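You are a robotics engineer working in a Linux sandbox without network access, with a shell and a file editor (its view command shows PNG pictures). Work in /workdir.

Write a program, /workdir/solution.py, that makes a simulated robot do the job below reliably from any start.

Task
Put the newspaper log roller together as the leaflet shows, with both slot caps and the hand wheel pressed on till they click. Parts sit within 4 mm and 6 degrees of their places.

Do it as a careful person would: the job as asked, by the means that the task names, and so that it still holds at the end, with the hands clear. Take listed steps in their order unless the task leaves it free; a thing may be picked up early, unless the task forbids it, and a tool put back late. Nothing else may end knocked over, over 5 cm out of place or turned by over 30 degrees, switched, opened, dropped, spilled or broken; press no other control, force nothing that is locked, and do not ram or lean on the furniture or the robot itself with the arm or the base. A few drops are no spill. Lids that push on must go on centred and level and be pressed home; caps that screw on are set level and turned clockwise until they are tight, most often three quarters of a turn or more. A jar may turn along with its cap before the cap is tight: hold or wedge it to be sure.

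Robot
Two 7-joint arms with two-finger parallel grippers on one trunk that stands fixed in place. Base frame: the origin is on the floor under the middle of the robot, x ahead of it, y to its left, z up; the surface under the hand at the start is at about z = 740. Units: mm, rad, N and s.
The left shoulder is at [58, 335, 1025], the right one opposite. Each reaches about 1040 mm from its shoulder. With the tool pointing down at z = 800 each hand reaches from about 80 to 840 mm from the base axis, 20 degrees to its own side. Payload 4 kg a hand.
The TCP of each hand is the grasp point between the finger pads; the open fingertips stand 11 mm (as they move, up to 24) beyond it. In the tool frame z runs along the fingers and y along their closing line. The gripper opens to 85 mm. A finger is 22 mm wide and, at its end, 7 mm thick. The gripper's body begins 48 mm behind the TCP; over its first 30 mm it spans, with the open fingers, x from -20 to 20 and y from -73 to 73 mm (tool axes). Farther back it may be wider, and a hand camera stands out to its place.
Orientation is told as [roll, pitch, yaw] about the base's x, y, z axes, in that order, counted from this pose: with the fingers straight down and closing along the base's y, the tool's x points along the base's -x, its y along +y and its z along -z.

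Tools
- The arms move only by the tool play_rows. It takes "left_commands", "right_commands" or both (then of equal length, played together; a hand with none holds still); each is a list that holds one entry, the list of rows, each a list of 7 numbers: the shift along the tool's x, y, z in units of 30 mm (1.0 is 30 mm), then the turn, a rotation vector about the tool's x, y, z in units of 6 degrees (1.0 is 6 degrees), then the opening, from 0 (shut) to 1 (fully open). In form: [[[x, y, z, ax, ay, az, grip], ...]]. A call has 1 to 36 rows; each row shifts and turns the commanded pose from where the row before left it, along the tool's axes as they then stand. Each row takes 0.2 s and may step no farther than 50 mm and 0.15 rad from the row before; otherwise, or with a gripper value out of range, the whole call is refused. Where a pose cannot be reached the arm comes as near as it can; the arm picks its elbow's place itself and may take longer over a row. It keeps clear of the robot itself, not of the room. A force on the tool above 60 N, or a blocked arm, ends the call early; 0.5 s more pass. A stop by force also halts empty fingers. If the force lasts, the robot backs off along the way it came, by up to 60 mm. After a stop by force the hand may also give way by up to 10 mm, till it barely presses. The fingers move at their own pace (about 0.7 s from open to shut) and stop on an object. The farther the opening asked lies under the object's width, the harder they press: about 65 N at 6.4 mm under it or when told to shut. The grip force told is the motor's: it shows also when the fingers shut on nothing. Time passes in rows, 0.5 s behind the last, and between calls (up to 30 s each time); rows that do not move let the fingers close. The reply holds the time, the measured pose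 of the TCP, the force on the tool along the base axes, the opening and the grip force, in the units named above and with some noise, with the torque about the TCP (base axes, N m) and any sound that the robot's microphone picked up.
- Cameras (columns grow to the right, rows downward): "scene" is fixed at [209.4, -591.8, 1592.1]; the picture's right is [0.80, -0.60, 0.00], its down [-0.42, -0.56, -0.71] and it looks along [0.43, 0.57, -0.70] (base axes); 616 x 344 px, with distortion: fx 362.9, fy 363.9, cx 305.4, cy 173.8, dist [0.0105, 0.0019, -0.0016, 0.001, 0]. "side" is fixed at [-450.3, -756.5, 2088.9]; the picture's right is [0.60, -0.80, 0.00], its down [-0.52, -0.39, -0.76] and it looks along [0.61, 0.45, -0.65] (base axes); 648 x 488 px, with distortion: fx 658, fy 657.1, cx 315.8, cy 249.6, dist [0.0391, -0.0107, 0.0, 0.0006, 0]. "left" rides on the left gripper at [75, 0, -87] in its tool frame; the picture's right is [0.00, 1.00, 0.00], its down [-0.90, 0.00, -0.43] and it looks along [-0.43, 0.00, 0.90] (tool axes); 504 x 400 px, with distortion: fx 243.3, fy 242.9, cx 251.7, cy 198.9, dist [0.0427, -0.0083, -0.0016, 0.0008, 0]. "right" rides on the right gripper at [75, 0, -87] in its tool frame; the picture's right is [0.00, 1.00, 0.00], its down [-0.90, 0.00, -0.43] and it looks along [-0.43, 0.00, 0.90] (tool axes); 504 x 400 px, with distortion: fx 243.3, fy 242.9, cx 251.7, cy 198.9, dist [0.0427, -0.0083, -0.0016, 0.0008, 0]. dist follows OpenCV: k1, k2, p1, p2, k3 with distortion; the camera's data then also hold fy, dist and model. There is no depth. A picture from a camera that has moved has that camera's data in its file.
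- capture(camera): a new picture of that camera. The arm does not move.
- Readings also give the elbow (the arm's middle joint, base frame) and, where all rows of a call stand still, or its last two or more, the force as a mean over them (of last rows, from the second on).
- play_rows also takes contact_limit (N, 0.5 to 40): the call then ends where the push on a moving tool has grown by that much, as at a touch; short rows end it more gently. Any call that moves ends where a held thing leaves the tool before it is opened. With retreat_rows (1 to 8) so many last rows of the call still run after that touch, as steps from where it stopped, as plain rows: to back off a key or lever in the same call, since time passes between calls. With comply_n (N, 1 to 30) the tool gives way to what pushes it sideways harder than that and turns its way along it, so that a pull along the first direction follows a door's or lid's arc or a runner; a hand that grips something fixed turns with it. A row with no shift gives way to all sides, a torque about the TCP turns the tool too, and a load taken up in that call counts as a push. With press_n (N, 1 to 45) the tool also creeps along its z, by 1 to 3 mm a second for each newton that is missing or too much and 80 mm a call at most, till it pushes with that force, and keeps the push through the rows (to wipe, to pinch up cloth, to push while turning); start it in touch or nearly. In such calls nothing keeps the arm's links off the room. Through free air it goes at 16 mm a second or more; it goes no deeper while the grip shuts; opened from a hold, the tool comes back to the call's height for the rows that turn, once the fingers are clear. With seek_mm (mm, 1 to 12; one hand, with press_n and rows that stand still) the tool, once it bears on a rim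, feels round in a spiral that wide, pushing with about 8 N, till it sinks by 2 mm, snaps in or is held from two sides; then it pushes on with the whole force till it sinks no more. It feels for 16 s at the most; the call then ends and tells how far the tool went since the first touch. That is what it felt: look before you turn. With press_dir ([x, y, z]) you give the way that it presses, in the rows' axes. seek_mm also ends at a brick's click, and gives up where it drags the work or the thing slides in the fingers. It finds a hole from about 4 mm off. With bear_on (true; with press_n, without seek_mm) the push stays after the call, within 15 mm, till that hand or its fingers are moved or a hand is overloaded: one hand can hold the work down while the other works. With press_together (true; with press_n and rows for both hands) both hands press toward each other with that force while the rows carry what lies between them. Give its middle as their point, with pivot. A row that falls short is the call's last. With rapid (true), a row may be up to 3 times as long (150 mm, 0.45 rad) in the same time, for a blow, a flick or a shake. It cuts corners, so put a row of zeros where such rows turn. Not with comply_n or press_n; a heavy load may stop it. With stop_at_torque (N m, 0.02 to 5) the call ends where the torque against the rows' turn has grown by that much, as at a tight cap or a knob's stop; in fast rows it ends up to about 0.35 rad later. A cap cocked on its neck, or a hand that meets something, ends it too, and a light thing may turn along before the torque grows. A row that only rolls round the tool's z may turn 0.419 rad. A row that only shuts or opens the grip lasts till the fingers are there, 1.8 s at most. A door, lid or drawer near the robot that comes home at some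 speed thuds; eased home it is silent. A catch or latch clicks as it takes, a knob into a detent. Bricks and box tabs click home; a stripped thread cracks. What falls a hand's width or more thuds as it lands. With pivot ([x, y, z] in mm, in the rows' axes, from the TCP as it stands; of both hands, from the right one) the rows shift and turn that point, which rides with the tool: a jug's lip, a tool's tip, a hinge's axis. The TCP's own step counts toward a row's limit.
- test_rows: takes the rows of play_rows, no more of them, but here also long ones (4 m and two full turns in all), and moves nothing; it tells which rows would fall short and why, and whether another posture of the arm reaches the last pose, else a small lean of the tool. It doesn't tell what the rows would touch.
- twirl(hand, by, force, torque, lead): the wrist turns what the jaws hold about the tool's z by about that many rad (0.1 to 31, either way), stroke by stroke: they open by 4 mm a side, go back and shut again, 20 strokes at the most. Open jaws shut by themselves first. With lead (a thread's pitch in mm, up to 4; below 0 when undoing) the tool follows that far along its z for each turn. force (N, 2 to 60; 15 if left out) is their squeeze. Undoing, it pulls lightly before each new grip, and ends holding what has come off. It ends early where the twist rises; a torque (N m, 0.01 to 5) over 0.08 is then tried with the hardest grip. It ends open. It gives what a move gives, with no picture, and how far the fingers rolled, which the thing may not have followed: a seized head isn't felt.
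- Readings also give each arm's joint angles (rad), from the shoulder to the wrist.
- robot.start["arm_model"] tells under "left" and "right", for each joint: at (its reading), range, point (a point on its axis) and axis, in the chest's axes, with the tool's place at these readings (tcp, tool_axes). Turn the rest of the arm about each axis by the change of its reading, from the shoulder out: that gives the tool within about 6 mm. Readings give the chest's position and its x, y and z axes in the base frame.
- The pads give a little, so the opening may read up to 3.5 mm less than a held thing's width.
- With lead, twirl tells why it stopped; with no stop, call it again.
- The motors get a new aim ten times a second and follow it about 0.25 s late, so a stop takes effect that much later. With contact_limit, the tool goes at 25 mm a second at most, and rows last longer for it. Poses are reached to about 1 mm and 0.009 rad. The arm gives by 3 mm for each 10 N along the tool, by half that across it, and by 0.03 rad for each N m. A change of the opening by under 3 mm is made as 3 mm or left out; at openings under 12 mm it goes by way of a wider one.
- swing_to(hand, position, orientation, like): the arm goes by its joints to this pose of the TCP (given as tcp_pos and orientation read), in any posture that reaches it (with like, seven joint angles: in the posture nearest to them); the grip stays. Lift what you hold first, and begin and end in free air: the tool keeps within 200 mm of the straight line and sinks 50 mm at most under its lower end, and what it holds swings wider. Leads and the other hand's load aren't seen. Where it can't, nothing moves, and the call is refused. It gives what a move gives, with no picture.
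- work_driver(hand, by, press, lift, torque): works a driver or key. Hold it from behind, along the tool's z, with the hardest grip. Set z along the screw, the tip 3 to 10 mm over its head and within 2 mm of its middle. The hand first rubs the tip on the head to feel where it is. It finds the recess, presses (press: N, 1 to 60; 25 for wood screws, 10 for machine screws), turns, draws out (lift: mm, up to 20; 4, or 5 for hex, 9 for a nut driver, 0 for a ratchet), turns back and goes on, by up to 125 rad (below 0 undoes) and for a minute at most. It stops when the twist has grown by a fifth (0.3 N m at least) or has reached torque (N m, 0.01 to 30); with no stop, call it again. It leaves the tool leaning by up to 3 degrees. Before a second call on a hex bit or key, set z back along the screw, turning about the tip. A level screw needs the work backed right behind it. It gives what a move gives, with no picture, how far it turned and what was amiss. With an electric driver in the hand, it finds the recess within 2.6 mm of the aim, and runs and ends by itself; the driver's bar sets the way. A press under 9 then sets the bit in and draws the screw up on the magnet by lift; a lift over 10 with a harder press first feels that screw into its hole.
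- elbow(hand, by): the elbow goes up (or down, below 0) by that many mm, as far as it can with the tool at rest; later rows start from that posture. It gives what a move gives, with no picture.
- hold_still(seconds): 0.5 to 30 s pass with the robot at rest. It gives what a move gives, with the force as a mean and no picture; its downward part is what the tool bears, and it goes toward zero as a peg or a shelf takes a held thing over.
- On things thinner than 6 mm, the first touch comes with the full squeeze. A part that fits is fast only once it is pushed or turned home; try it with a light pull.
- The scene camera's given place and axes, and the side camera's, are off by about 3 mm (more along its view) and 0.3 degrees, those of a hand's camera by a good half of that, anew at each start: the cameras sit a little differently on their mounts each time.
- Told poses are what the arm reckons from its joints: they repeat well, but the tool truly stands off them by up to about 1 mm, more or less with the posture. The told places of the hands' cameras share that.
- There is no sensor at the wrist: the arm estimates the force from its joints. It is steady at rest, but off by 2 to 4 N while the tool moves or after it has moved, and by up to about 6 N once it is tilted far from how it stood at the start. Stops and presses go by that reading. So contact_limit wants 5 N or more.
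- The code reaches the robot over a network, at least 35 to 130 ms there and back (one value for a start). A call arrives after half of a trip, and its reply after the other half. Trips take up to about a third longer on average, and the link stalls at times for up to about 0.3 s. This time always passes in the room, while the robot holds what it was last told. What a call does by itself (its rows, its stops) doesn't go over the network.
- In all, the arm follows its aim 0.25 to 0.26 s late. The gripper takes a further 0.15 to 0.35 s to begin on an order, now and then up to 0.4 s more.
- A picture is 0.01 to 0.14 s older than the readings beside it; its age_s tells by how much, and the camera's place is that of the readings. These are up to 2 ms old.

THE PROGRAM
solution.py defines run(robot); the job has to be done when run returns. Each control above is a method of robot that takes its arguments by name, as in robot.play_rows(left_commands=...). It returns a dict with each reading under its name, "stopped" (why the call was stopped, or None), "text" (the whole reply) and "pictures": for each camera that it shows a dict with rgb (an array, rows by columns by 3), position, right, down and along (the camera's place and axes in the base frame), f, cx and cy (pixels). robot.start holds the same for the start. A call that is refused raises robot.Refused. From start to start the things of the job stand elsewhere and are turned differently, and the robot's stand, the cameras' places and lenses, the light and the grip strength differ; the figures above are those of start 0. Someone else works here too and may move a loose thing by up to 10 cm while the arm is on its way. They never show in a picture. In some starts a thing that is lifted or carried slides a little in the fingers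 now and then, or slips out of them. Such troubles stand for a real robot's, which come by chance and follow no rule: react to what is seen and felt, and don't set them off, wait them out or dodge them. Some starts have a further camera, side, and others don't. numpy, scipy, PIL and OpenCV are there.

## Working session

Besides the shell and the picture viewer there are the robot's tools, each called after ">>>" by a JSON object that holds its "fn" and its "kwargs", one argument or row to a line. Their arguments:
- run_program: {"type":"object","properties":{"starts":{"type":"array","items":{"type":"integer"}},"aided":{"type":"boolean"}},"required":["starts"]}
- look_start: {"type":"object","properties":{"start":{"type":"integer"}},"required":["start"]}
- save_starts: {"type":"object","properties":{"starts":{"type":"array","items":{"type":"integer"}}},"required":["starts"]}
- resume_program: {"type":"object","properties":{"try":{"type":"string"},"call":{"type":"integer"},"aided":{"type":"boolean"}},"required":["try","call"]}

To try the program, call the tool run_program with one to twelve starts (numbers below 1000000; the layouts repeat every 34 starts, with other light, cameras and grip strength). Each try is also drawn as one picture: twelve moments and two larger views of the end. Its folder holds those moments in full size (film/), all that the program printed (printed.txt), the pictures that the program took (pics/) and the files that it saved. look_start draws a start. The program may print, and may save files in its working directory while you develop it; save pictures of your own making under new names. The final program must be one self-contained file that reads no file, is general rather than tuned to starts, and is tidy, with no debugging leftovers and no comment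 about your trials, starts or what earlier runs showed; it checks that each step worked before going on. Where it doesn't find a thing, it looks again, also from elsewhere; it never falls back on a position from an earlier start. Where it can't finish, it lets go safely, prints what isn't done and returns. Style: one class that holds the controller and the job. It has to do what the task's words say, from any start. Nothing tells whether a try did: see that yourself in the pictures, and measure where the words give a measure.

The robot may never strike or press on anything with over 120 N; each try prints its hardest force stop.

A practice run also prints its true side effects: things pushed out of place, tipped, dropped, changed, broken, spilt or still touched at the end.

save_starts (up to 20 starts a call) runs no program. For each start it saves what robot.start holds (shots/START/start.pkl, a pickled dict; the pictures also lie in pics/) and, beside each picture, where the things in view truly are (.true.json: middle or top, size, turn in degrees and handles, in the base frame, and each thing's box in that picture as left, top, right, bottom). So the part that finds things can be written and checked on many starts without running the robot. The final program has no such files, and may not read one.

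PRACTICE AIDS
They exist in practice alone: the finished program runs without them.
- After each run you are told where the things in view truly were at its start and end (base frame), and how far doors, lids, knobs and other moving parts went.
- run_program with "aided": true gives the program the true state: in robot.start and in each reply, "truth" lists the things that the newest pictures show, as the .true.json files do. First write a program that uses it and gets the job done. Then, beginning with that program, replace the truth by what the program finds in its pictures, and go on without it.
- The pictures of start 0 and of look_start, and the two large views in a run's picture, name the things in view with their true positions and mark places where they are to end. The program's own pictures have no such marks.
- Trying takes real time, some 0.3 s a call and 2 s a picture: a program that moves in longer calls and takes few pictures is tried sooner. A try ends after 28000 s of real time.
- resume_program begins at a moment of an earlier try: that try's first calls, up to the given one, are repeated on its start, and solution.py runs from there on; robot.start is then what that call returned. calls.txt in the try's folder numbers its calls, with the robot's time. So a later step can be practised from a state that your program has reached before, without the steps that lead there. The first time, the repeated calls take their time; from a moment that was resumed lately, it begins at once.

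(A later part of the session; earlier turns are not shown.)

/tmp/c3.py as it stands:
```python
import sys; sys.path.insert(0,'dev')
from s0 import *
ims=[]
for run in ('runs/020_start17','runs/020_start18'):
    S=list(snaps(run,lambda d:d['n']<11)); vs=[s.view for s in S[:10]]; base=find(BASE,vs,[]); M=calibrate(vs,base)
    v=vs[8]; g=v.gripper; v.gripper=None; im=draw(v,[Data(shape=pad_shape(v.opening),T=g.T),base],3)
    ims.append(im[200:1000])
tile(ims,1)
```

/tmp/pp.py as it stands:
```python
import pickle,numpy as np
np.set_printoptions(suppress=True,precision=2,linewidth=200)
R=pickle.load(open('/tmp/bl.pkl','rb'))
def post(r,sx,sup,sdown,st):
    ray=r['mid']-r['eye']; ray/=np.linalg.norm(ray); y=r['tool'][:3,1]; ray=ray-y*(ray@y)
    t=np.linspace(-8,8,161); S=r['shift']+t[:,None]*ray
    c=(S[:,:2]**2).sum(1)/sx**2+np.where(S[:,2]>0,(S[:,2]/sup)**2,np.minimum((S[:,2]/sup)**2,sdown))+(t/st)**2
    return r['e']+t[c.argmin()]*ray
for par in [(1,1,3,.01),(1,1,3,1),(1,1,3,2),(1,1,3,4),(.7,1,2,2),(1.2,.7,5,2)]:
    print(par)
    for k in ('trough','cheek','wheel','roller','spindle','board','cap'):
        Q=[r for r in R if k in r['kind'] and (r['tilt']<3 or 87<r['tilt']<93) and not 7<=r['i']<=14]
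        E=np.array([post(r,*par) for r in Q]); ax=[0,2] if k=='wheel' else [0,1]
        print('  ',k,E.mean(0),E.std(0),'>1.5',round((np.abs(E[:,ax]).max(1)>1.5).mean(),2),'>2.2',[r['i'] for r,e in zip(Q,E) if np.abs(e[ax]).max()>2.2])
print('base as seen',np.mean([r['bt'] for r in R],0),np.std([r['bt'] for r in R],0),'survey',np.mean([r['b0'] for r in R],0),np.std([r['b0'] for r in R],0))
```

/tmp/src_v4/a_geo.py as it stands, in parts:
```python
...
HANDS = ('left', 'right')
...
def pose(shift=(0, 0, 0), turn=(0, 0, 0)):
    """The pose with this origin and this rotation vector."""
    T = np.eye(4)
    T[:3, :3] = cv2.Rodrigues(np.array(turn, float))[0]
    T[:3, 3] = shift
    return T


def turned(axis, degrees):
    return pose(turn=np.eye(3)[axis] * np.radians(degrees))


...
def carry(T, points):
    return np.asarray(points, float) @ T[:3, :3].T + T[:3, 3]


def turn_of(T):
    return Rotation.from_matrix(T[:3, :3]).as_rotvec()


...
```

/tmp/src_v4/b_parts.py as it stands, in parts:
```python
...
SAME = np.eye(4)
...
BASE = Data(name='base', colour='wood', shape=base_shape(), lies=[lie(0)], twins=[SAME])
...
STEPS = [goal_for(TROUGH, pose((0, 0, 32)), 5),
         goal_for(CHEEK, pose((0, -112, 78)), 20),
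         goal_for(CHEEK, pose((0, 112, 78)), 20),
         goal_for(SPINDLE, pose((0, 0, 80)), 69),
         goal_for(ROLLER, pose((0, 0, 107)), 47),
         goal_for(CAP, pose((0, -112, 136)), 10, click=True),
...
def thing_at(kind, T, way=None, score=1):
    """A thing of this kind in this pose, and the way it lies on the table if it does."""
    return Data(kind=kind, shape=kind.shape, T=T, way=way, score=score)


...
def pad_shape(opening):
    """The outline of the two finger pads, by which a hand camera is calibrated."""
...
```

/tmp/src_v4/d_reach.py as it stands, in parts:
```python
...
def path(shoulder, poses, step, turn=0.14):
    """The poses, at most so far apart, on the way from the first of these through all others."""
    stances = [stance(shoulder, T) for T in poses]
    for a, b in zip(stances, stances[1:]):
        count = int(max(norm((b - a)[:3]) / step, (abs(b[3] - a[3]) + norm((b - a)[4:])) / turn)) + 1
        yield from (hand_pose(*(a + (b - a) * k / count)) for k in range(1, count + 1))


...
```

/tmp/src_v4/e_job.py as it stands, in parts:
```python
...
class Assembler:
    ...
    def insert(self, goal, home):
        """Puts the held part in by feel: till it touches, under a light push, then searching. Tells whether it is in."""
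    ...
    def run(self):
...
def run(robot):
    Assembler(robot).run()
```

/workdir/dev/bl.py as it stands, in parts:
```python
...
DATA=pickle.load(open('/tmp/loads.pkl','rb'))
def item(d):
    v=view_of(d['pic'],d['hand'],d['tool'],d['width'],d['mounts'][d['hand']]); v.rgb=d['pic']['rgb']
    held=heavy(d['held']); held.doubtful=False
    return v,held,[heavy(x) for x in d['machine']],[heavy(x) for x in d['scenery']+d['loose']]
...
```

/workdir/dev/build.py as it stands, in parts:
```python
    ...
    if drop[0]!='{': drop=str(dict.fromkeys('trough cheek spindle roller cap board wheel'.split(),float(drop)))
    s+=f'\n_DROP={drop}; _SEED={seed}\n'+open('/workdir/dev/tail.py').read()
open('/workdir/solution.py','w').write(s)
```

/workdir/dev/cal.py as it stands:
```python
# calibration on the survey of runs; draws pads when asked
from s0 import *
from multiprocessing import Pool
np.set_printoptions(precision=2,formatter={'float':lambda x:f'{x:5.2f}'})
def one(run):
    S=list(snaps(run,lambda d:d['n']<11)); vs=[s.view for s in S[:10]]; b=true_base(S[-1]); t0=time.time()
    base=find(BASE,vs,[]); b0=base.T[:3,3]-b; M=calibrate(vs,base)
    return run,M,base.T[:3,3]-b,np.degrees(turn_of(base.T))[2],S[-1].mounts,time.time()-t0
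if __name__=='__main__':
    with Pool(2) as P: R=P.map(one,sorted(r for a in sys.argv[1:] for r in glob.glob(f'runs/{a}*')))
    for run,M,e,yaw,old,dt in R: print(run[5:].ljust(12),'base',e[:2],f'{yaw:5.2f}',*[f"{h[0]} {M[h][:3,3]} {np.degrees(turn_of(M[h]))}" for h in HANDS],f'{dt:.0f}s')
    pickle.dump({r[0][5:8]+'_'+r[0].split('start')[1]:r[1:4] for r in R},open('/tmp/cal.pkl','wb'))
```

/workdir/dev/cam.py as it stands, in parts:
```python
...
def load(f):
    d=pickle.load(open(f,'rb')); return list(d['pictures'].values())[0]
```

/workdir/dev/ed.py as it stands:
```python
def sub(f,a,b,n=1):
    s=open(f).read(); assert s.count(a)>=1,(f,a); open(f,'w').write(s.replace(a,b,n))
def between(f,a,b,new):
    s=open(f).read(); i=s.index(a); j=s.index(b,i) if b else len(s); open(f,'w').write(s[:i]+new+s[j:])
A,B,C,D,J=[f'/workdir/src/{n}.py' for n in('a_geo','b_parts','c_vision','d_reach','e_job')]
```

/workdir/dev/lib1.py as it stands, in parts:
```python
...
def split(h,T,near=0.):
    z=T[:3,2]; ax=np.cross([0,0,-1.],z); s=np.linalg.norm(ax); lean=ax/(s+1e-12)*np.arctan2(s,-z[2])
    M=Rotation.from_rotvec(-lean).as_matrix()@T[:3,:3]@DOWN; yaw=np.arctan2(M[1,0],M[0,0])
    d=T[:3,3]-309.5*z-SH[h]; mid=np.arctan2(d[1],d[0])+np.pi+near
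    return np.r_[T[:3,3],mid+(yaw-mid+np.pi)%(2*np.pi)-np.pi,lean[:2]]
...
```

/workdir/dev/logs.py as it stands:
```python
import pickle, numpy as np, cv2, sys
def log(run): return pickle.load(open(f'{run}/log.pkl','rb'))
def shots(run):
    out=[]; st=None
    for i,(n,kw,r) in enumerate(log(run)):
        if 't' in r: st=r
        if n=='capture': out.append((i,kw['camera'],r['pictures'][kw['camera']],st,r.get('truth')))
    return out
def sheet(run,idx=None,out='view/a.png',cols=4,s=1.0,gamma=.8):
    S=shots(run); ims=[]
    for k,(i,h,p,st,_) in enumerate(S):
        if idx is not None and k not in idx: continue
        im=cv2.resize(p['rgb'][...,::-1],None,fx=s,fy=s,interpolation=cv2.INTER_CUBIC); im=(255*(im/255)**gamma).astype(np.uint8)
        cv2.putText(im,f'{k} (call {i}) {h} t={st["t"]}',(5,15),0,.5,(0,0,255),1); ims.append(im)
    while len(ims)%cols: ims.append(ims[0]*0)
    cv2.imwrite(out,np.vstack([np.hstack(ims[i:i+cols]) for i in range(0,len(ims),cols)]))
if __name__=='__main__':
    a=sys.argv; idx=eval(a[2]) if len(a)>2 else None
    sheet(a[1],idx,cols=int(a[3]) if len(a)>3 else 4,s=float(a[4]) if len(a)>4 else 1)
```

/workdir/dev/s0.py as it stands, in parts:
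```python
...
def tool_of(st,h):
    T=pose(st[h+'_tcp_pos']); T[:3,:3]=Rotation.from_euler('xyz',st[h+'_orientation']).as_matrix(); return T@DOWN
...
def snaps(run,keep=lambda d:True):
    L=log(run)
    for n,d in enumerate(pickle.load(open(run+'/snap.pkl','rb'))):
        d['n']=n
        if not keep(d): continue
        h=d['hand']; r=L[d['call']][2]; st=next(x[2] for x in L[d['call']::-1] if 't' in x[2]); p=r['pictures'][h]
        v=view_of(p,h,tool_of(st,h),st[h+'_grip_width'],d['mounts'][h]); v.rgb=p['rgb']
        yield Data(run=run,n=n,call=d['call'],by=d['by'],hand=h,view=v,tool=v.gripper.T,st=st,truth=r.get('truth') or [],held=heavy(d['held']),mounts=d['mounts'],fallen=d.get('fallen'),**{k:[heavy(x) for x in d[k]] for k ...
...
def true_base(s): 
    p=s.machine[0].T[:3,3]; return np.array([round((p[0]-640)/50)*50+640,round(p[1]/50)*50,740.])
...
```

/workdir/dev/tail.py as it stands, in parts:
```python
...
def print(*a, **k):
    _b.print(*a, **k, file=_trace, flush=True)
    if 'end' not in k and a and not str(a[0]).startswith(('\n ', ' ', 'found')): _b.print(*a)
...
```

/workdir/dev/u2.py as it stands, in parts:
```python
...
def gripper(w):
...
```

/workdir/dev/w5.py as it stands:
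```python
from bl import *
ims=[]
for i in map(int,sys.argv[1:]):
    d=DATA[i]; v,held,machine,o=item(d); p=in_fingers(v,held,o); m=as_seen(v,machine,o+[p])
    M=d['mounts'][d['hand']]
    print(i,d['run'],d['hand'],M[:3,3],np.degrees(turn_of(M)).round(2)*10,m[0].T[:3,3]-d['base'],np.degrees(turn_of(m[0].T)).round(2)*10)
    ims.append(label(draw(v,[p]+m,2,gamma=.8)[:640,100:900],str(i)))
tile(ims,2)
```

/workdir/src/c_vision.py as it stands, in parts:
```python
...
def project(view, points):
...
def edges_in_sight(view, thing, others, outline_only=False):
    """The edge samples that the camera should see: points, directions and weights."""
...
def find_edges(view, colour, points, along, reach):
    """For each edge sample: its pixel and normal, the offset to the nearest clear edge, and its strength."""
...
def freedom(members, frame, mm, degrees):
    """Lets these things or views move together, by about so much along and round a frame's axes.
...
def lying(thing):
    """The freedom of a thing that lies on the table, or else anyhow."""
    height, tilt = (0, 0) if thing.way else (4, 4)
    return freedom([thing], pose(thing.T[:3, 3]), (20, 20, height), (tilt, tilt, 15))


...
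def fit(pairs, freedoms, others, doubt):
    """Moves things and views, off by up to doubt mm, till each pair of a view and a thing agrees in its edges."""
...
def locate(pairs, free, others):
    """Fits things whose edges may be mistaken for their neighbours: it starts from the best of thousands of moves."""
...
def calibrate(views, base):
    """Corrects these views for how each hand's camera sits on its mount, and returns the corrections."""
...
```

View /workdir/view/a.png

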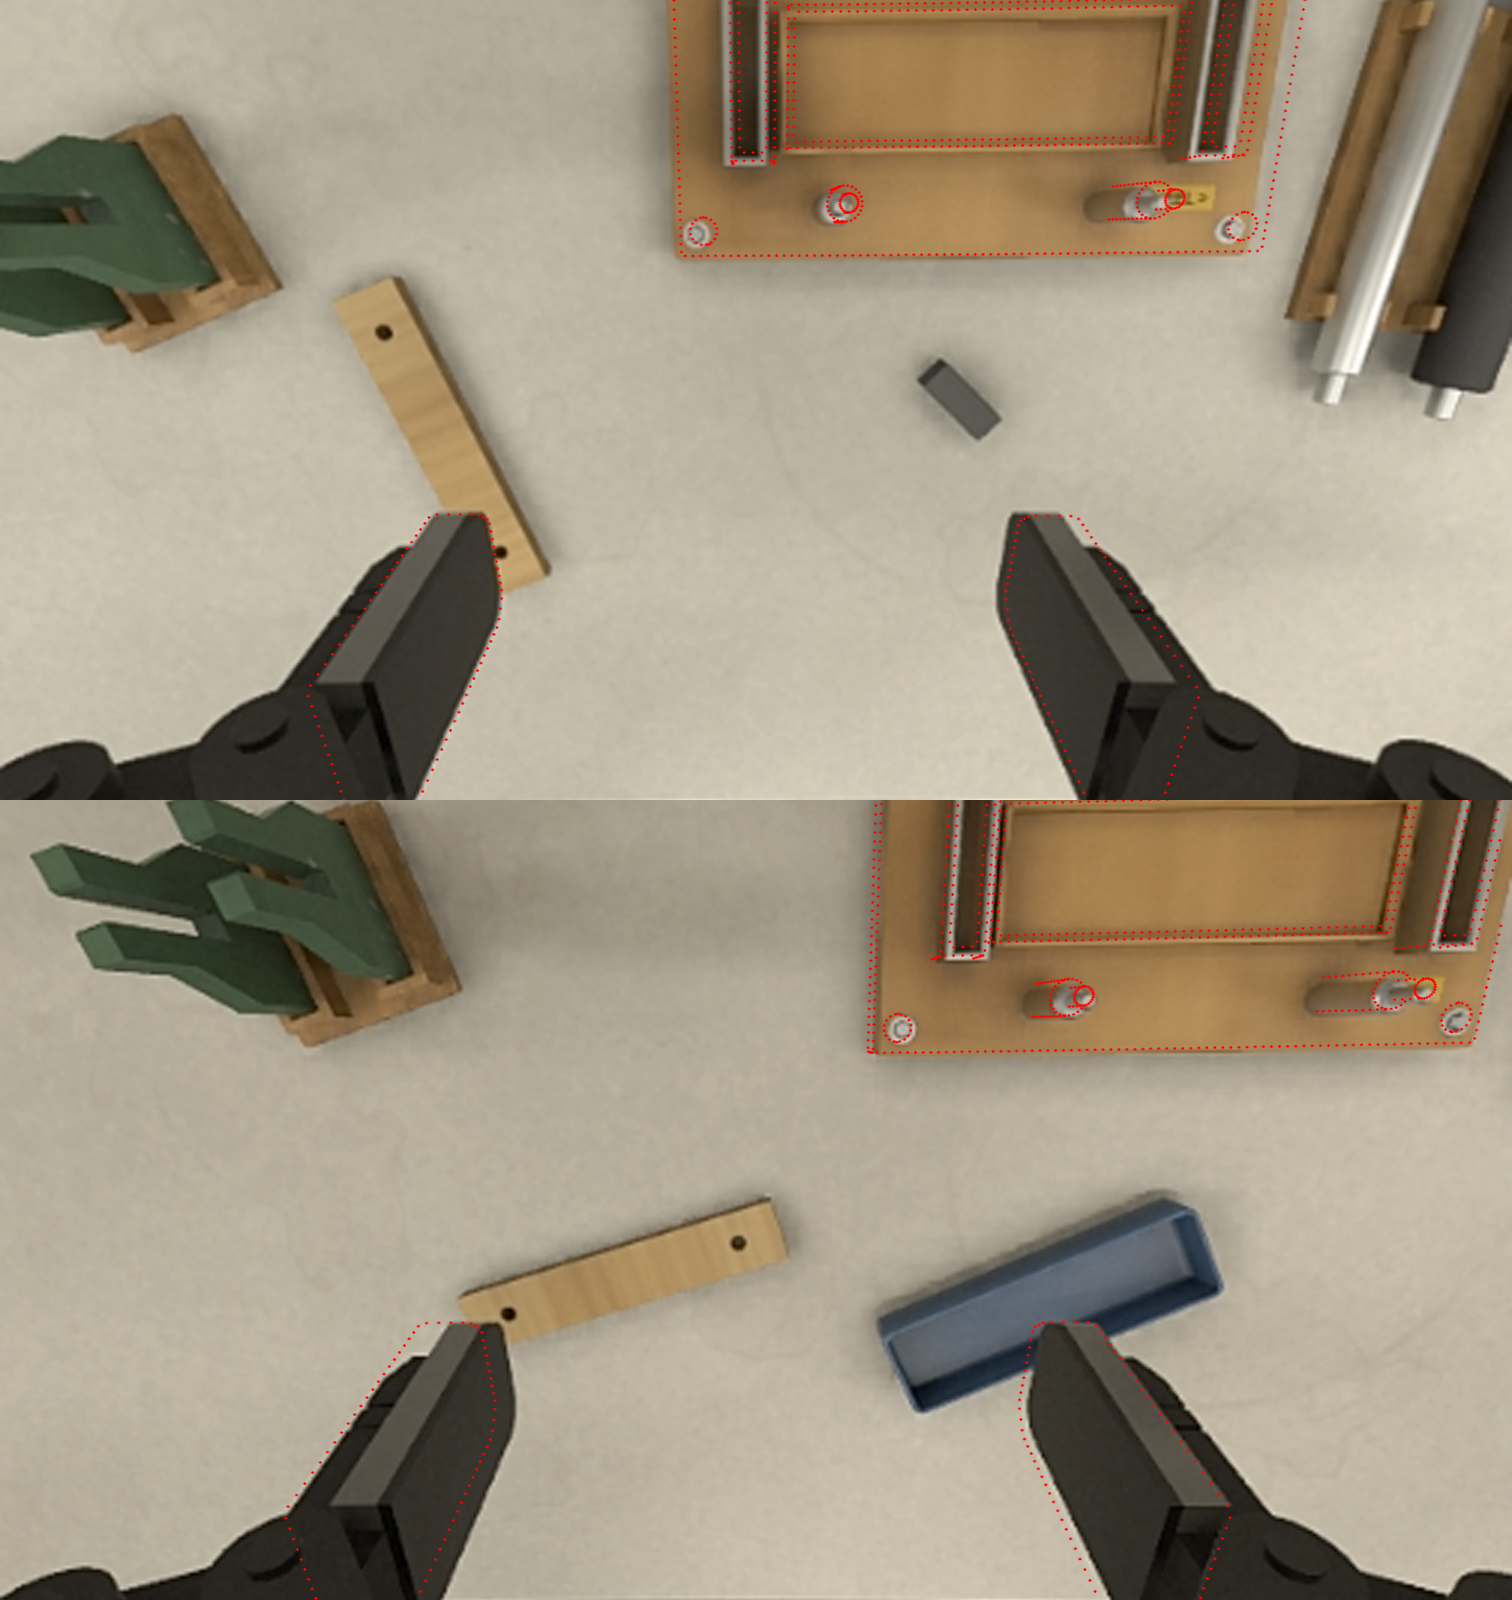

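```bash
cd /workdir && python3 - <<'E'
import sys; sys.path.insert(0,'dev')
from ed import *
between(C,"def calibrate(views, base):",None,'''def calibrate(views, base):
    """Corrects these views for how each hand's camera sits on its mount, and returns the corrections."""
    pairs, freedoms, first = [(view, base) for view in views], [lying(base)], {}
    for hand in HANDS:
        own = [view for view in views if view.hand == hand]
        bare = [Data(**{**vars(view), 'gripper': None}) for view in own]
        pads = [(copy, thing_at(Data(colour='white', shape=pad_shape(view.opening)), view.gripper.T))
                for view, copy in zip(own, bare)]
        first[hand] = inv(bare[0].T), bare[0]
        locate(pads, freedom(own + bare, None, (2.5, 2.5, 3.5), 0.01), [])
        pairs += pads
        freedoms += [freedom(own + bare, None, 1, 0.2)] + [freedom([view], None, 0.4, 0.03) for view in own]
    locate(pairs[:len(views)], freedom([base], base.T, (2, 2, 0), (0, 0, 0.3)), [])
    fit(pairs, freedoms, [], 3)
    return {hand: back @ view.T for hand, (back, view) in first.items()}
''')
E
python3 dev/cal.py 019 020; python3 /tmp/c3.py
```

```text
019_start10  base [-0.15  0.11] -0.02 l [ 0.35 -0.70 -2.79] [-0.08 -0.18  0.18] r [-1.59 -1.67  0.48] [-0.01  0.14 -0.01] 30s
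019_start11  base [ 0.49  0.55] -0.10 l [ 0.05  2.47  0.25] [ 0.03  0.05 -0.15] r [ 2.04  0.87 -0.25] [ 0.16  0.15  0.12] 33s
019_start12  base [-0.21  1.17]  0.00 l [-0.29  0.36 -0.96] [ 0.04 -0.06  0.08] r [-0.14 -0.19 -0.37] [ 0.05 -0.03 -0.06] 29s
019_start6   base [-0.07  1.25]  0.09 l [ 0.47  0.86  0.53] [-0.01 -0.05 -0.01] r [ 0.48  1.34 -0.87] [ 0.05  0.08 -0.11] 29s
020_start13  base [-0.73  0.53]  0.01 l [ 0.22 -1.36 -2.23] [-0.16  0.03 -0.01] r [ 0.05 -2.18 -0.02] [-0.01  0.06 -0.19] 32s
020_start14  base [ 0.41  0.23]  0.01 l [-0.39 -0.59 -1.89] [-0.03 -0.19  0.22] r [-0.59 -0.38 -2.89] [ 0.03 -0.04 -0.03] 29s
020_start15  base [ 0.07  0.11] -0.05 l [ 1.72  0.65 -3.30] [-0.25  0.01  0.03] r [ 2.33  1.03  0.61] [ 0.04 -0.14 -0.15] 31s
020_start16  base [ 0.21  0.68] -0.00 l [-0.04  1.96 -3.79] [-0.01  0.01  0.07] r [ 1.55  0.81  0.54] [ 0.13  0.03 -0.11] 27s
020_start17  base [-0.50 -0.01] -0.00 l [ 0.99 -1.46 -3.89] [ 0.15  0.02  0.06] r [-1.15 -0.25  0.27] [-0.05  0.04 -0.04] 25s
020_start18  base [ 0.29  0.31]  0.03 l [-2.88 -1.78 -0.15] [ 0.03 -0.03 -0.03] r [-1.43  0.19 -0.93] [ 0.06  0.04 -0.09] 27s
020_start19  base [ 0.83 -0.63] -0.15 l [-0.92  1.36 -0.22] [-0.05 -0.06  0.07] r [ 0.57 -0.78 -1.38] [ 0.14  0.08  0.07] 26s
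020_start20  base [ 0.50 -0.92] -0.01 l [-0.76  1.41 -3.28] [-0.06  0.11 -0.26] r [-0.71  0.04  0.23] [ 0.12 -0.01 -0.05] 29s
020_start21  base [ 1.14  0.58]  0.04 l [ 1.96  0.20 -4.05] [-0.18  0.17  0.02] r [ 0.60  2.07 -1.54] [ 0.03 -0.04 -0.06] 14s
020_start22  base [ 0.74 -0.66] -0.05 l [ 1.38 -1.40 -2.32] [-0.06  0.03  0.13] r [-0.85  1.53  0.56] [-0.09  0.14  0.07] 17s
```

View /workdir/view/a.png

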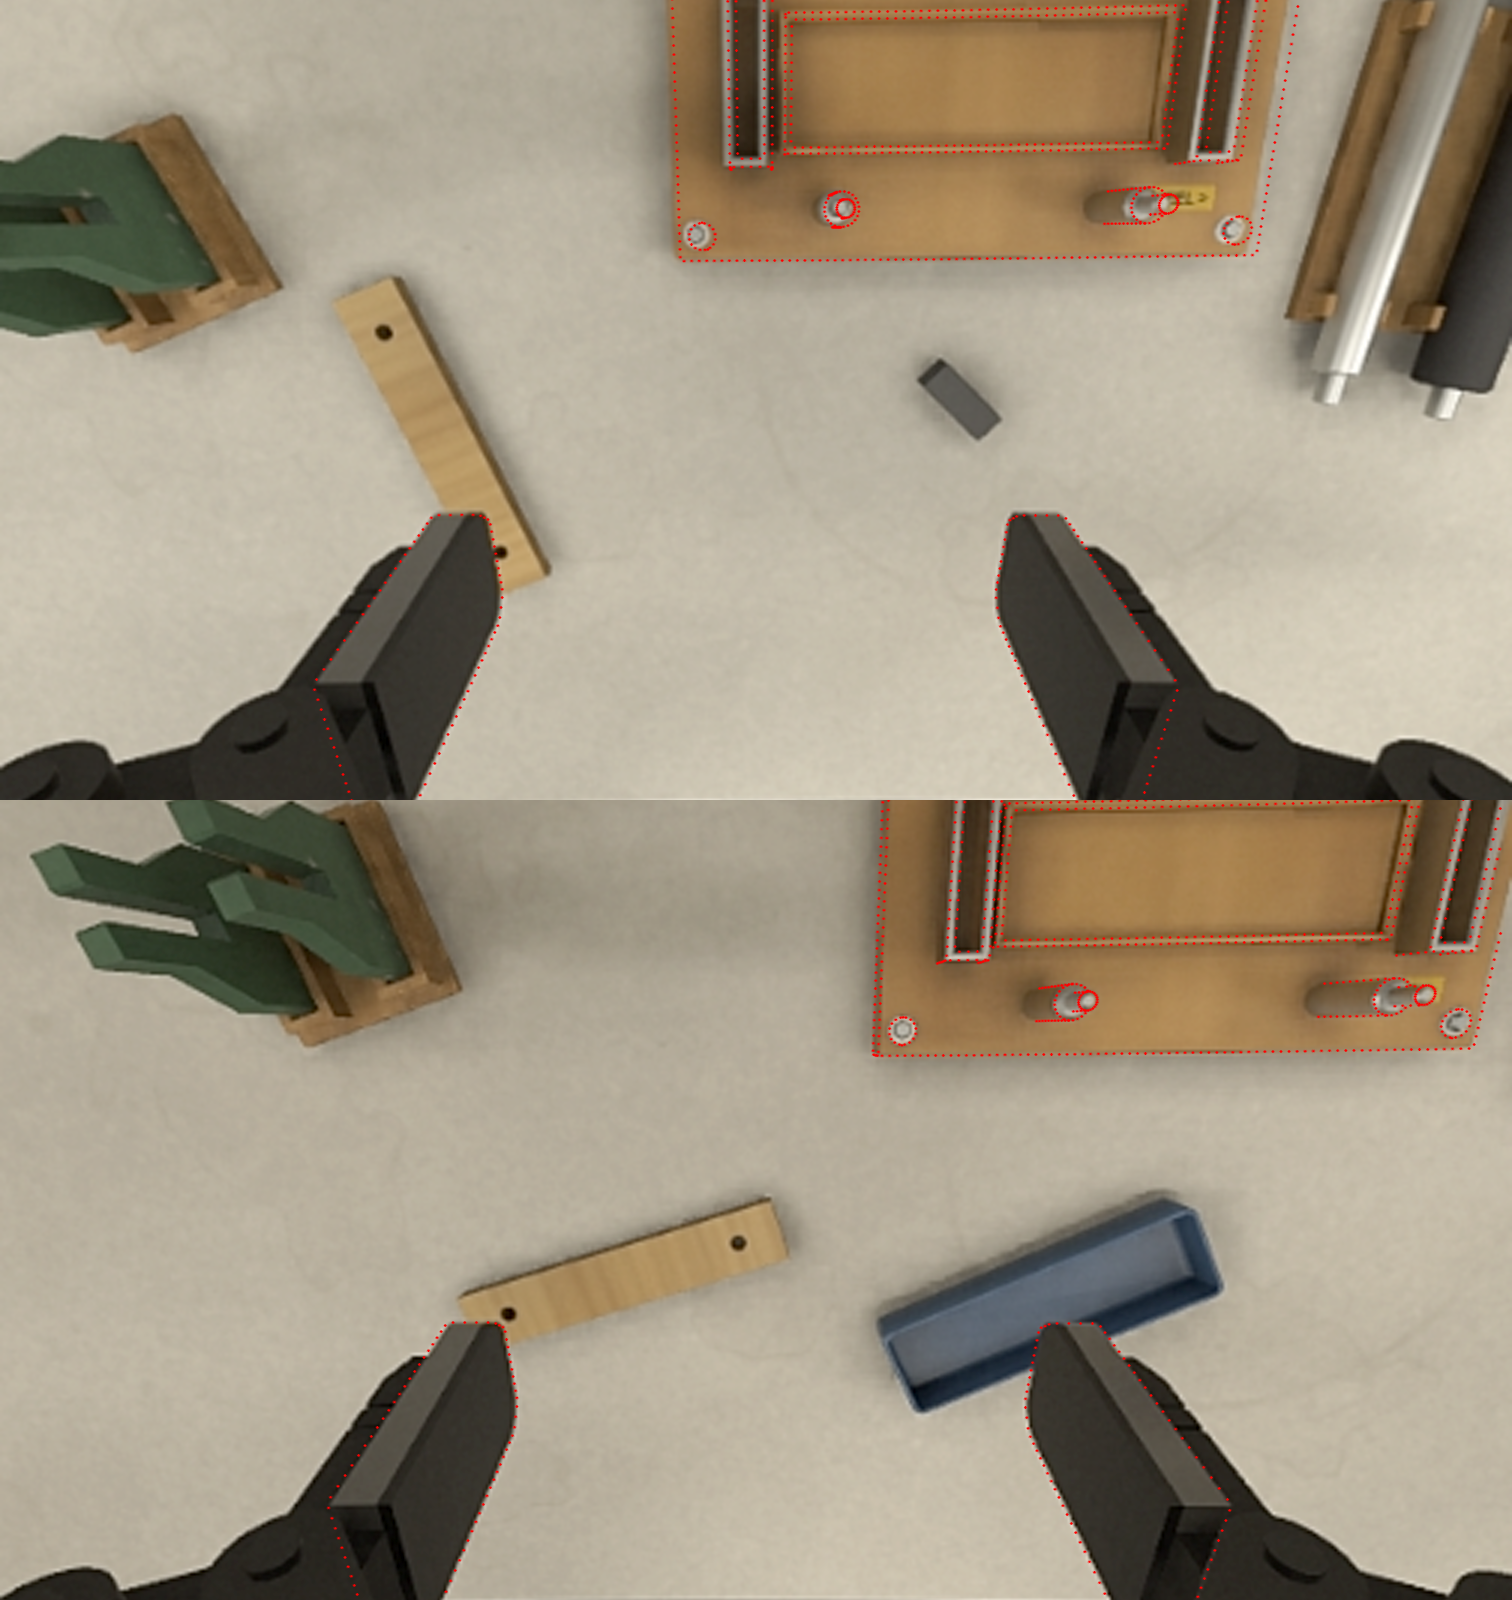

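```bash
cd /workdir && cat > /tmp/c4.py <<'E'
import sys; sys.path.insert(0,'dev')
from s0 import *
from multiprocessing import Pool
from scipy.optimize import least_squares
np.set_printoptions(precision=2,formatter={'float':lambda x:f'{x:5.2f}'})
def one(run):
    S=list(snaps(run,lambda d:d['n']<11)); b=true_base(S[-1]); base=thing_at(BASE,pose(b)); out=run[5:].ljust(12)
    M=pickle.load(open('/tmp/cal.pkl','rb'))[run[5:8]+'_'+run.split('start')[1]][0]
    for hand in HANDS:
        vs=[s.view for s in S[:10] if s.hand==hand]; T0=[v.T@M[hand] for v in vs]; f0=vs[0].focus.copy(); c0=vs[0].centre.copy(); k0=np.array(vs[0].lens,float)
        pads=[thing_at(Data(colour='white',shape=pad_shape(v.opening)),v.gripper.T) for v in vs]
        sg=np.r_[2,2,3,np.radians([.3,.3,.3]),.015,2,2,.01]
        def setp(x):
            for i,(v,T) in enumerate(zip(vs,T0)):
                v.T=T@pose(x[:3],x[3:6]); v.focus=f0*(1+x[6]); v.centre=c0+x[7:9]; v.lens=k0+np.r_[x[9],0,0,0,0]
        x=np.zeros(10+15)
        for reach in (5,4,3,2.5,2,1.5):
            setp(x); obs=[]
            for i,(v,p) in enumerate(zip(vs,pads)):
                for t in (base,p):
                    g=v.gripper
                    if t is p: v.gripper=None
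                    P,A,W=edges_in_sight(v,t,[]); v.gripper=g
                    if len(P)<3: continue
                    d=x[10+3*i:13+3*i]*(t is base)
                    px,n,off,st=find_edges(v,t.kind.colour,P+d,A,reach); obs.append((i,t is base,P,px+n*off[:,None],n,np.sqrt(W*np.clip((st-2.5)/10,0,1))))
            def res(x):
                setp(x); return np.concatenate([((project(vs[i],P+x[10+3*i:13+3*i]*isb)-q)*n).sum(1)*w for i,isb,P,q,n,w in obs]+[x[:10]/sg,x[10:]/.3])
            x=least_squares(res,x,loss='cauchy',f_scale=.3*reach,x_scale=np.r_[sg,[.5]*15]).x
        MM=M[hand]@pose(x[:3],x[3:6]); out+=f" {hand[0]} f{f0[0]:.0f} {MM[:3,3]} {np.degrees(turn_of(MM))} df {100*x[6]:5.2f}% dc {x[7:9]} dk {x[9]:6.3f}"
    return out
with Pool(2) as P: print('\n'.join(P.map(one,sorted(glob.glob('runs/020*')))))
E
python3 /tmp/c4.py; python3 -c "
import json;print(json.load(open('start0/pics/000_left.json')))"
```

```text
020_start13  l f243 [ 0.06 -1.20 -2.42] [-0.18 -0.02 -0.00] df  0.08% dc [-0.62  0.68] dk -0.001 r f243 [-0.03 -2.19 -0.19] [ 0.03 -0.12 -0.19] df -0.14% dc [-1.19  0.05] dk  0.002
020_start14  l f243 [-0.54  0.01 -2.65] [-0.10 -0.46  0.32] df  0.30% dc [-2.05  1.44] dk -0.005 r f243 [-1.37 -0.37 -3.19] [-0.10  0.01  0.05] df  0.15% dc [-1.53  0.63] dk -0.000
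020_start15  l f243 [ 1.67  0.43 -3.65] [-0.31  0.05  0.04] df  0.21% dc [ 0.13 -0.11] dk -0.002 r f243 [ 2.01  1.23  0.15] [-0.04 -0.20 -0.20] df  0.25% dc [-0.84  0.81] dk  0.001
020_start16  l f243 [ 0.65  2.24 -3.54] [-0.17  0.01  0.12] df -0.10% dc [ 1.37  1.40] dk -0.003 r f243 [ 1.31  0.75 -0.13] [ 0.40  0.05 -0.11] df  0.21% dc [-0.41 -1.23] dk  0.009
020_start17  l f243 [ 0.13 -0.36 -3.40] [ 0.11  0.20  0.02] df -0.41% dc [-0.95  2.54] dk -0.006 r f243 [-1.42 -0.21  0.44] [-0.19  0.16  0.00] df -0.01% dc [-0.12  0.75] dk -0.007
020_start18  l f243 [-2.87 -1.96 -0.23] [-0.15 -0.12 -0.06] df -0.07% dc [-0.22  0.51] dk -0.001 r f243 [-1.36 -0.17 -0.81] [-0.03  0.02 -0.02] df  0.00% dc [-0.06 -0.34] dk -0.005
020_start19  l f243 [-0.89  0.44 -0.90] [-0.38  0.02  0.06] df  0.70% dc [ 0.58 -0.50] dk  0.000 r f243 [ 0.67 -0.87 -1.28] [ 0.04 -0.05 -0.02] df -0.09% dc [-0.21  0.31] dk  0.000
020_start20  l f243 [-0.79  1.54 -3.56] [-0.23 -0.06 -0.32] df  0.26% dc [-0.72  0.96] dk -0.003 r f243 [-0.58 -0.01  1.16] [-0.15  0.18 -0.02] df -0.59% dc [ 1.12  1.08] dk -0.004
020_start21  l f243 [ 1.60  0.19 -3.89] [-0.31 -0.08  0.04] df  0.03% dc [-1.98  0.67] dk -0.007 r f243 [ 0.53  1.85 -1.20] [ 0.14  0.04  0.03] df -0.68% dc [ 0.04 -0.54] dk  0.008
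020_start22  l f243 [ 1.98 -1.52 -2.24] [-0.35  0.02  0.16] df -0.02% dc [ 1.23  0.94] dk -0.003 r f243 [-0.90  2.44 -0.98] [-0.57  0.08  0.06] df  1.39% dc [-0.33  4.19] dk  0.003
{'position': [395.9, 271.4, 1113.2], 'right': [0.0002, 1.0, 0.0005], 'down': [0.9031, -0.0005, 0.4294], 'along': [0.4294, 0.0003, -0.9031], 'f': 243.3, 'cx': 251.7, 'cy': 198.9, 'fy': 242.9, 'dist': [0.0427, -0.0083, -0.0016, 0.0008, 0], 'model': 'radial', 'age_s': 0.044}
```

```bash
cd /workdir && python3 - <<'E'
import sys; sys.path.insert(0,'dev')
from s0 import *
for run in sorted(glob.glob('runs/020*'))[:6]:
    L=log(run); st=L[0][2]
    for h in HANDS:
        p=st['pictures'][h]; T=tool_of(st,h); print(run,h,p['f'],p.get('fy'),p['cx'],p['cy'],p.get('dist'),np.round(carry(inv(T),p['position']),2).tolist(),np.round(T[:3,:3].T@p['along'],3).tolist())
E
```

```text
runs/020_start13 left 243.3 242.9 251.7 198.9 [ 0. -0. -0.  0.  0.] [76.1, 0.6, -86.6] [-0.43, -0.0, 0.903]
runs/020_start13 right 243.3 242.9 251.7 198.9 [ 0. -0. -0.  0.  0.] [75.9, -0.35, -87.7] [-0.43, -0.001, 0.902]
runs/020_start14 left 243.3 242.9 251.7 198.9 [ 0. -0. -0.  0.  0.] [74.3, 0.05, -86.8] [-0.429, -0.0, 0.903]
runs/020_start14 right 243.3 242.9 251.7 198.9 [ 0. -0. -0.  0.  0.] [75.4, 0.4, -87.2] [-0.431, 0.0, 0.902]
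runs/020_start15 left 243.3 242.9 251.7 198.9 [ 0. -0. -0.  0.  0.] [74.03, 0.47, -86.55] [-0.429, -0.002, 0.903]
runs/020_start15 right 243.3 242.9 251.7 198.9 [ 0. -0. -0.  0.  0.] [75.58, 0.62, -87.45] [-0.431, -0.0, 0.903]
runs/020_start16 left 243.3 242.9 251.7 198.9 [ 0. -0. -0.  0.  0.] [74.4, 0.07, -86.6] [-0.43, -0.001, 0.903]
runs/020_start16 right 243.3 242.9 251.7 198.9 [ 0. -0. -0.  0.  0.] [75.0, 0.6, -87.3] [-0.431, 0.0, 0.902]
runs/020_start17 left 243.3 242.9 251.7 198.9 [ 0. -0. -0.  0.  0.] [75.8, -0.24, -86.6] [-0.43, 0.001, 0.903]
runs/020_start17 right 243.3 242.9 251.7 198.9 [ 0. -0. -0.  0.  0.] [74.8, -0.6, -87.5] [-0.43, 0.001, 0.903]
runs/020_start18 left 243.3 242.9 251.7 198.9 [ 0. -0. -0.  0.  0.] [74.9, -0.65, -86.7] [-0.43, -0.0, 0.903]
runs/020_start18 right 243.3 242.9 251.7 198.9 [ 0. -0. -0.  0.  0.] [74.6, 0.4, -87.6] [-0.431, 0.0, 0.903]
```

```bash
cd /workdir && python3 - <<'E'
import sys; sys.path.insert(0,'dev')
from ed import *
between(C,"def calibrate(views, base):",None,'''def calibrate(views, base):
    """Corrects these views for how each hand's camera sits on its mount, and returns the corrections."""
    pairs, freedoms, first = [], [lying(base)], {}
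    for hand in HANDS:
        own = [view for view in views if view.hand == hand]
        bare = [Data(**{**vars(view), 'gripper': None}) for view in own]
        pads = [(copy, thing_at(Data(colour='white', shape=pad_shape(view.opening)), view.gripper.T))
                for view, copy in zip(own, bare)]
        both = pads + [(view, base) for view in own]
        first[hand] = inv(bare[0].T), bare[0]
        locate(pads, freedom(own + bare, None, (2.5, 2.5, 3.5), 0.01), [])
        locate(both, freedom(own + bare, None, 0.7, 0.35), [])
        pairs += both
        freedoms += [freedom(own + bare, None, 1.5, 0.4)] + [freedom([view], None, 0.4, 0.03) for view in own]
    fit(pairs, freedoms, [], 4)
    return {hand: back @ view.T for hand, (back, view) in first.items()}
''')
E
python3 dev/cal.py 019 020
python3 - <<'E'
import sys; sys.path.insert(0,'/workdir/dev')
from ed import *
sub('/workdir/dev/bl.py',"def item(d):\n","""CAL=pickle.load(open('/tmp/cal.pkl','rb'))
for d in DATA:
    d['mounts'],e,yaw=CAL[d['run']]
    for t,st in zip(d['machine'],[Data(T=SAME)]+STEPS): t['T']=pose(d['base']+e)@turned(2,yaw)@st.T
def item(d):
""")
E
python3 dev/bl.py; python3 /tmp/pp.py | sed -n '17,24p;$p'
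```

```text
019_start10  base [-0.32  0.06] -0.02 l [ 0.45 -0.68 -2.86] [-0.10 -0.21  0.23] r [-1.62 -1.70  0.53] [-0.03  0.15 -0.01] 23s
019_start11  base [ 1.26  0.33] -0.08 l [-0.09  2.61  0.19] [ 0.10  0.10 -0.20] r [ 1.98  1.17 -0.36] [ 0.31  0.19  0.17] 22s
019_start12  base [ 0.14  1.11]  0.00 l [-0.35  0.41 -0.94] [ 0.08 -0.04  0.07] r [-0.19  0.01 -0.50] [ 0.15 -0.01 -0.06] 24s
019_start6   base [ 0.25  2.06] -0.04 l [ 1.11  1.77 -0.07] [ 0.46 -0.29  0.16] r [ 0.82  1.39 -0.56] [ 0.08 -0.05 -0.10] 22s
020_start13  base [-1.03  0.76]  0.04 l [ 0.30 -1.70 -2.15] [-0.33 -0.00 -0.00] r [ 0.08 -2.24 -0.21] [-0.04  0.03 -0.28] 20s
020_start14  base [ 0.56  0.51]  0.06 l [-0.56 -0.44 -1.37] [-0.01 -0.17  0.25] r [-0.60 -0.12 -2.89] [ 0.16 -0.03 -0.07] 22s
020_start15  base [ 1.16  1.03] -0.06 l [ 2.02  0.92 -3.44] [-0.10 -0.14  0.01] r [ 2.56  1.45  0.54] [ 0.26 -0.28 -0.22] 21s
020_start16  base [ 0.44  1.11]  0.00 l [ 0.05  2.05 -3.81] [ 0.03 -0.03  0.05] r [ 1.56  1.03  0.72] [ 0.26 -0.02 -0.18] 22s
020_start17  base [ 0.14 -0.20] -0.02 l [ 0.08 -1.18 -3.97] [ 0.29  0.45  0.09] r [-1.24 -0.04  0.15] [ 0.06  0.08 -0.04] 21s
020_start18  base [ 0.55  0.35]  0.04 l [-2.88 -1.63 -0.18] [ 0.10 -0.02 -0.04] r [-1.54  0.34 -1.01] [ 0.12  0.07 -0.13] 19s
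020_start19  base [ 0.51  0.08] -0.19 l [-0.46  0.86  0.03] [-0.32 -0.25  0.14] r [ 0.82 -0.91 -1.35] [ 0.06 -0.03  0.09] 23s
020_start20  base [ 0.54 -0.15]  0.02 l [-0.69  1.41 -3.29] [-0.08  0.04 -0.34] r [-0.74 -0.02 -0.34] [ 0.11 -0.10 -0.02] 21s
020_start21  base [ 2.13  0.32]  0.09 l [ 1.76  0.33 -3.99] [-0.10  0.26 -0.00] r [ 0.55  2.53 -1.79] [ 0.27 -0.01 -0.06] 13s
020_start22  base [ 1.24  1.29]  0.08 l [ 1.77 -1.08 -2.60] [ 0.04 -0.20  0.05] r [-0.77  2.21  0.24] [ 0.33  0.03 -0.14] 11s
 trough n33 rel [-0.2 -0.1  1.6]+-[0.6 0.9 1.1] own [ 0.1 -0.2  1. ]+-[0.8 1.1 1.2] slide [-0.9  0.1  0.6]+-[1.1 0.6 1.8] >1.5:0.12 0.47s
      2 0=019_10:[0,-3,2] 290=020_22:[0,-3,2]
e cheek n67 rel [-0.2 -0.6  1.3]+-[1.8 0.7 2.2] own [0.  0.1 1.2]+-[1.8 0.7 2. ] slide [-0.5  0.2  0.4]+-[2.1 0.7 4.4] >1.5:0.19 0.25s
      15 112=020_14:[3,0,4] 113=020_14:[1,0,14] 186=020_17:[-1,-1,7] 207=020_18:[1,-1,-5] 211=020_18:[-6,-1,3]t7/0 212=020_18:[-7,-1,3] 213=020_18:[-7,-1,2] 214=020_18:[-8,-2,1] 297=020_22:[0,-1,4] 299=020_22:[7,-1,1]t9/0 300=020_22:[9,-1,-4]t11/1 301=020_22:[13,-1,-3]t16/1 302=020_22:[14,-2,-2]t16/1 303=020_22:[14,-1,-2]t15/0
d wheel n21 rel [ 0.3 -0.2  0.7]+-[0.5 1.3 0.7] own [0.1 0.7 0.9]+-[0.3 0.9 0.6] slide [0.3 0.1 0.1]+-[0.6 0.3 0.3] >1.5:0.14 0.21s
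      1 129=020_14:[2,-4,1]
 roller n25 rel [ 0.1 -0.8  1. ]+-[0.4 1.1 0.6] own [-0.1  0.4  1. ]+-[0.7 1.1 0.6] slide [-0.7  0.2  0.6]+-[0.6 0.3 0.3] >1.5:0.28 0.27s
      3 15=019_10:[0,0,5] 16=019_10:[-1,-1,5] 255=020_20:[0,3,1]
spindle n30 rel [-0.  -3.3  0.6]+-[0.5 5.2 0.9] own [-0.4 -3.6  0.6]+-[0.8 4.9 1. ] slide [-0.1 -0.2  0.7]+-[5.9 0.4 2.3] >1.5:0.40 0.28s
      9 7=019_10:[0,-13,1] 8=019_10:[1,-15,2] 9=019_10:[-1,-13,1] 10=019_10:[0,-14,1] 11=019_10:[0,-13,2] 12=019_10:[0,-13,2] 13=019_10:[1,-3,0] 14=019_10:[1,-3,1] 254=020_20:[0,-5,1]
d board n15 rel [-0.  -0.  -0.4]+-[0.5 1.1 0.4] own [ 0.2 -0.1 -0.1]+-[0.7 0.9 0.4] slide [-0.6  0.3  0.4]+-[1.4 0.3 0.5] >1.5:0.13 0.41s
      2 126=020_14:[0,-3,-1] 202=020_17:[0,3,0]
lot cap n45 rel [-0.6 -0.3 -0.8]+-[0.7 0.6 0.8] own [-0.3 -0.1 -0.8]+-[0.6 0.8 0.9] slide [-0.3 -0.1  0.3]+-[0.9 0.7 0.6] >1.5:0.22 0.18s
      0 
(1, 1, 3, 2)
   trough [-0.17 -0.16  1.7 ] [0.62 0.93 1.69] >1.5 0.12 >2.2 [0, 182, 290]
   cheek [-0.29 -0.57  0.96] [1.77 0.65 2.2 ] >1.5 0.18 >2.2 [112, 212, 213, 214]
   wheel [ 0.28 -0.53  0.04] [0.48 1.34 0.36] >1.5 0.05 >2.2 []
   roller [ 0.13 -0.83  0.88] [0.42 1.06 0.53] >1.5 0.28 >2.2 [118, 119, 255]
   spindle [-0.08 -0.44  0.06] [0.57 1.07 1.15] >1.5 0.09 >2.2 [254]
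   board [-0.01  0.11 -0.38] [0.52 1.46 0.82] >1.5 0.2 >2.2 [126, 201, 202]
   cap [-0.3  -0.29 -0.15] [0.59 0.54 0.85] >1.5 0.02 >2.2 []
base as seen [ 0.23  0.38 -0.1 ] [0.8  0.92 0.65] survey [0.41 0.49 0.  ] [0.75 0.58 0.  ]
```

```bash
cd /workdir && cat > /tmp/pl.py <<'E'
import pickle,numpy as np,sys
np.set_printoptions(suppress=True,precision=1,linewidth=200,formatter={'float':lambda x:f'{x:4.1f}'})
R=pickle.load(open('/tmp/bl.pkl','rb'))
for r in R:
    if any(k in r['kind'] for k in sys.argv[2:]) and np.abs(r['e'][:2]).max()>float(sys.argv[1]) and (r['tilt']<3 or r['tilt']>87) and not 7<=r['i']<=14: print(r['i'],r['run'],r['kind'][-6:],'rel',r['e'],'own',r['own'],'base',r['bt'],'b0',r['b0'],'est',r['shift'],'x',r['tool'][:3,0],round(r['score'],2))
E
python3 /tmp/pl.py 1.7 trough roller spindle board wheel; python3 dev/w5.py 254 255 126 290
```

```text
0 019_10 trough rel [-0.4 -2.6  2.5] own [-1.0 -3.0  1.1] base [-0.6 -0.4 -1.4] b0 [-0.3  0.1  0.0] est [-1.4 -0.7  0.1] x [ 0.0 -1.0  0.1] 0.76
94 020_13 pindle rel [ 0.8 -2.0 -1.6] own [-0.1 -2.7 -2.0] base [-0.9 -0.9 -0.4] b0 [-1.0  0.8  0.0] est [ 0.5 -2.6 -2.3] x [-0.0 -1.0 -0.0] 0.88
118 020_14 roller rel [ 0.5 -2.2  1.2] own [ 0.4 -0.9  1.7] base [-0.2  1.3  0.4] b0 [ 0.6  0.5  0.0] est [ 0.0 -0.1  1.1] x [ 0.0  1.0  0.1] 0.76
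119 020_14 roller rel [-0.1 -2.2  1.2] own [-0.2 -0.4  1.2] base [-0.1  1.8  0.0] b0 [ 0.6  0.5  0.0] est [ 0.0  0.2  0.9] x [-0.0  1.0  0.1] 0.71
126 020_14  board rel [-0.4 -2.6 -0.7] own [ 0.9  0.0 -0.3] base [ 1.3  2.5  0.4] b0 [ 0.6  0.5  0.0] est [ 0.5  0.5 -0.7] x [ 0.0 -1.0  0.0] 0.99
128 020_14  wheel rel [ 0.4 -2.1  1.0] own [ 0.6  1.4  0.9] base [-0.2  3.6  0.0] b0 [ 0.6  0.5  0.0] est [ 0.3  1.4  1.2] x [ 0.0  1.0  0.0] 0.86
129 020_14  wheel rel [ 1.6 -4.3  0.7] own [ 0.1  1.2  1.2] base [-0.7  5.5  0.4] b0 [ 0.6  0.5  0.0] est [ 0.3  1.5  1.1] x [-0.0  1.0 -0.0] 0.84
135 020_14  wheel rel [ 0.2  2.6  1.2] own [-0.3  1.5  1.0] base [-0.6 -1.1 -0.2] b0 [ 0.6  0.5  0.0] est [ 0.2  1.1  1.3] x [-0.0  1.0 -0.0] 0.84
171 020_16 roller rel [-0.4 -1.9  1.5] own [ 0.3 -0.0  1.7] base [ 0.6  1.7  0.2] b0 [ 0.4  1.1  0.0] est [ 0.7 -0.8  0.6] x [-0.0  1.0  0.1] 0.8
182 020_17 trough rel [ 0.3  2.0  2.1] own [-1.1  1.2  1.1] base [-1.4 -0.9 -1.0] b0 [ 0.1 -0.2  0.0] est [-0.7 -1.3  0.4] x [ 0.0 -1.0  0.1] 0.78
202 020_17  board rel [ 0.4  2.8 -0.2] own [-0.9  1.2 -0.9] base [-1.4 -1.4 -0.8] b0 [ 0.1 -0.2  0.0] est [-1.1 -1.6 -1.7] x [-0.0 -1.0 -0.0] 0.72
254 020_20 pindle rel [ 0.3 -4.8  0.6] own [ 1.5 -5.3  0.9] base [ 1.0 -0.4  0.2] b0 [ 0.5 -0.1  0.0] est [ 1.0 -2.7  1.1] x [ 0.0 -1.0  0.0] 0.69
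255 020_20 roller rel [ 0.1  3.3  0.8] own [ 0.6  3.3  1.0] base [ 0.5 -0.1  0.2] b0 [ 0.5 -0.1  0.0] est [ 0.6  2.4  0.6] x [ 0.0  1.0  0.0] 0.69
278 020_21 roller rel [ 0.8 -2.2  1.0] own [-0.6 -1.2  0.5] base [-1.3  1.0 -0.5] b0 [ 2.1  0.3  0.0] est [-0.7 -1.2 -0.4] x [ 0.0  1.0  0.1] 0.79
279 020_21 roller rel [ 0.0 -2.4  0.1] own [-1.6 -1.5 -0.8] base [-1.6  1.1 -0.9] b0 [ 2.1  0.3  0.0] est [-1.0 -1.5 -1.4] x [ 0.0  1.0  0.1] 0.69
290 020_22 trough rel [-0.2 -3.0  2.0] own [ 0.0 -1.5  1.1] base [ 0.3  1.4 -0.9] b0 [ 1.2  1.3  0.0] est [-0.2 -0.3  0.6] x [-0.0 -1.0  0.1] 0.93
254 020_20 right [-0.7 -0.  -0.3] [ 1.1 -1.  -0.2] [ 1.  -0.4  0.2] [ 0.4  1.1 -0.7]
255 020_20 right [-0.7 -0.  -0.3] [ 1.1 -1.  -0.2] [ 0.5 -0.1  0.2] [-0.2 -0.   0.2]
126 020_14 left [-0.6 -0.4 -1.4] [-0.1 -1.7  2.5] [1.3 2.5 0.4] [-0.5  0.  -0.9]
290 020_22 left [ 1.8 -1.1 -2.6] [ 0.4 -2.   0.5] [ 0.3  1.4 -0.9] [-0.2 -0.9  0.1]
```

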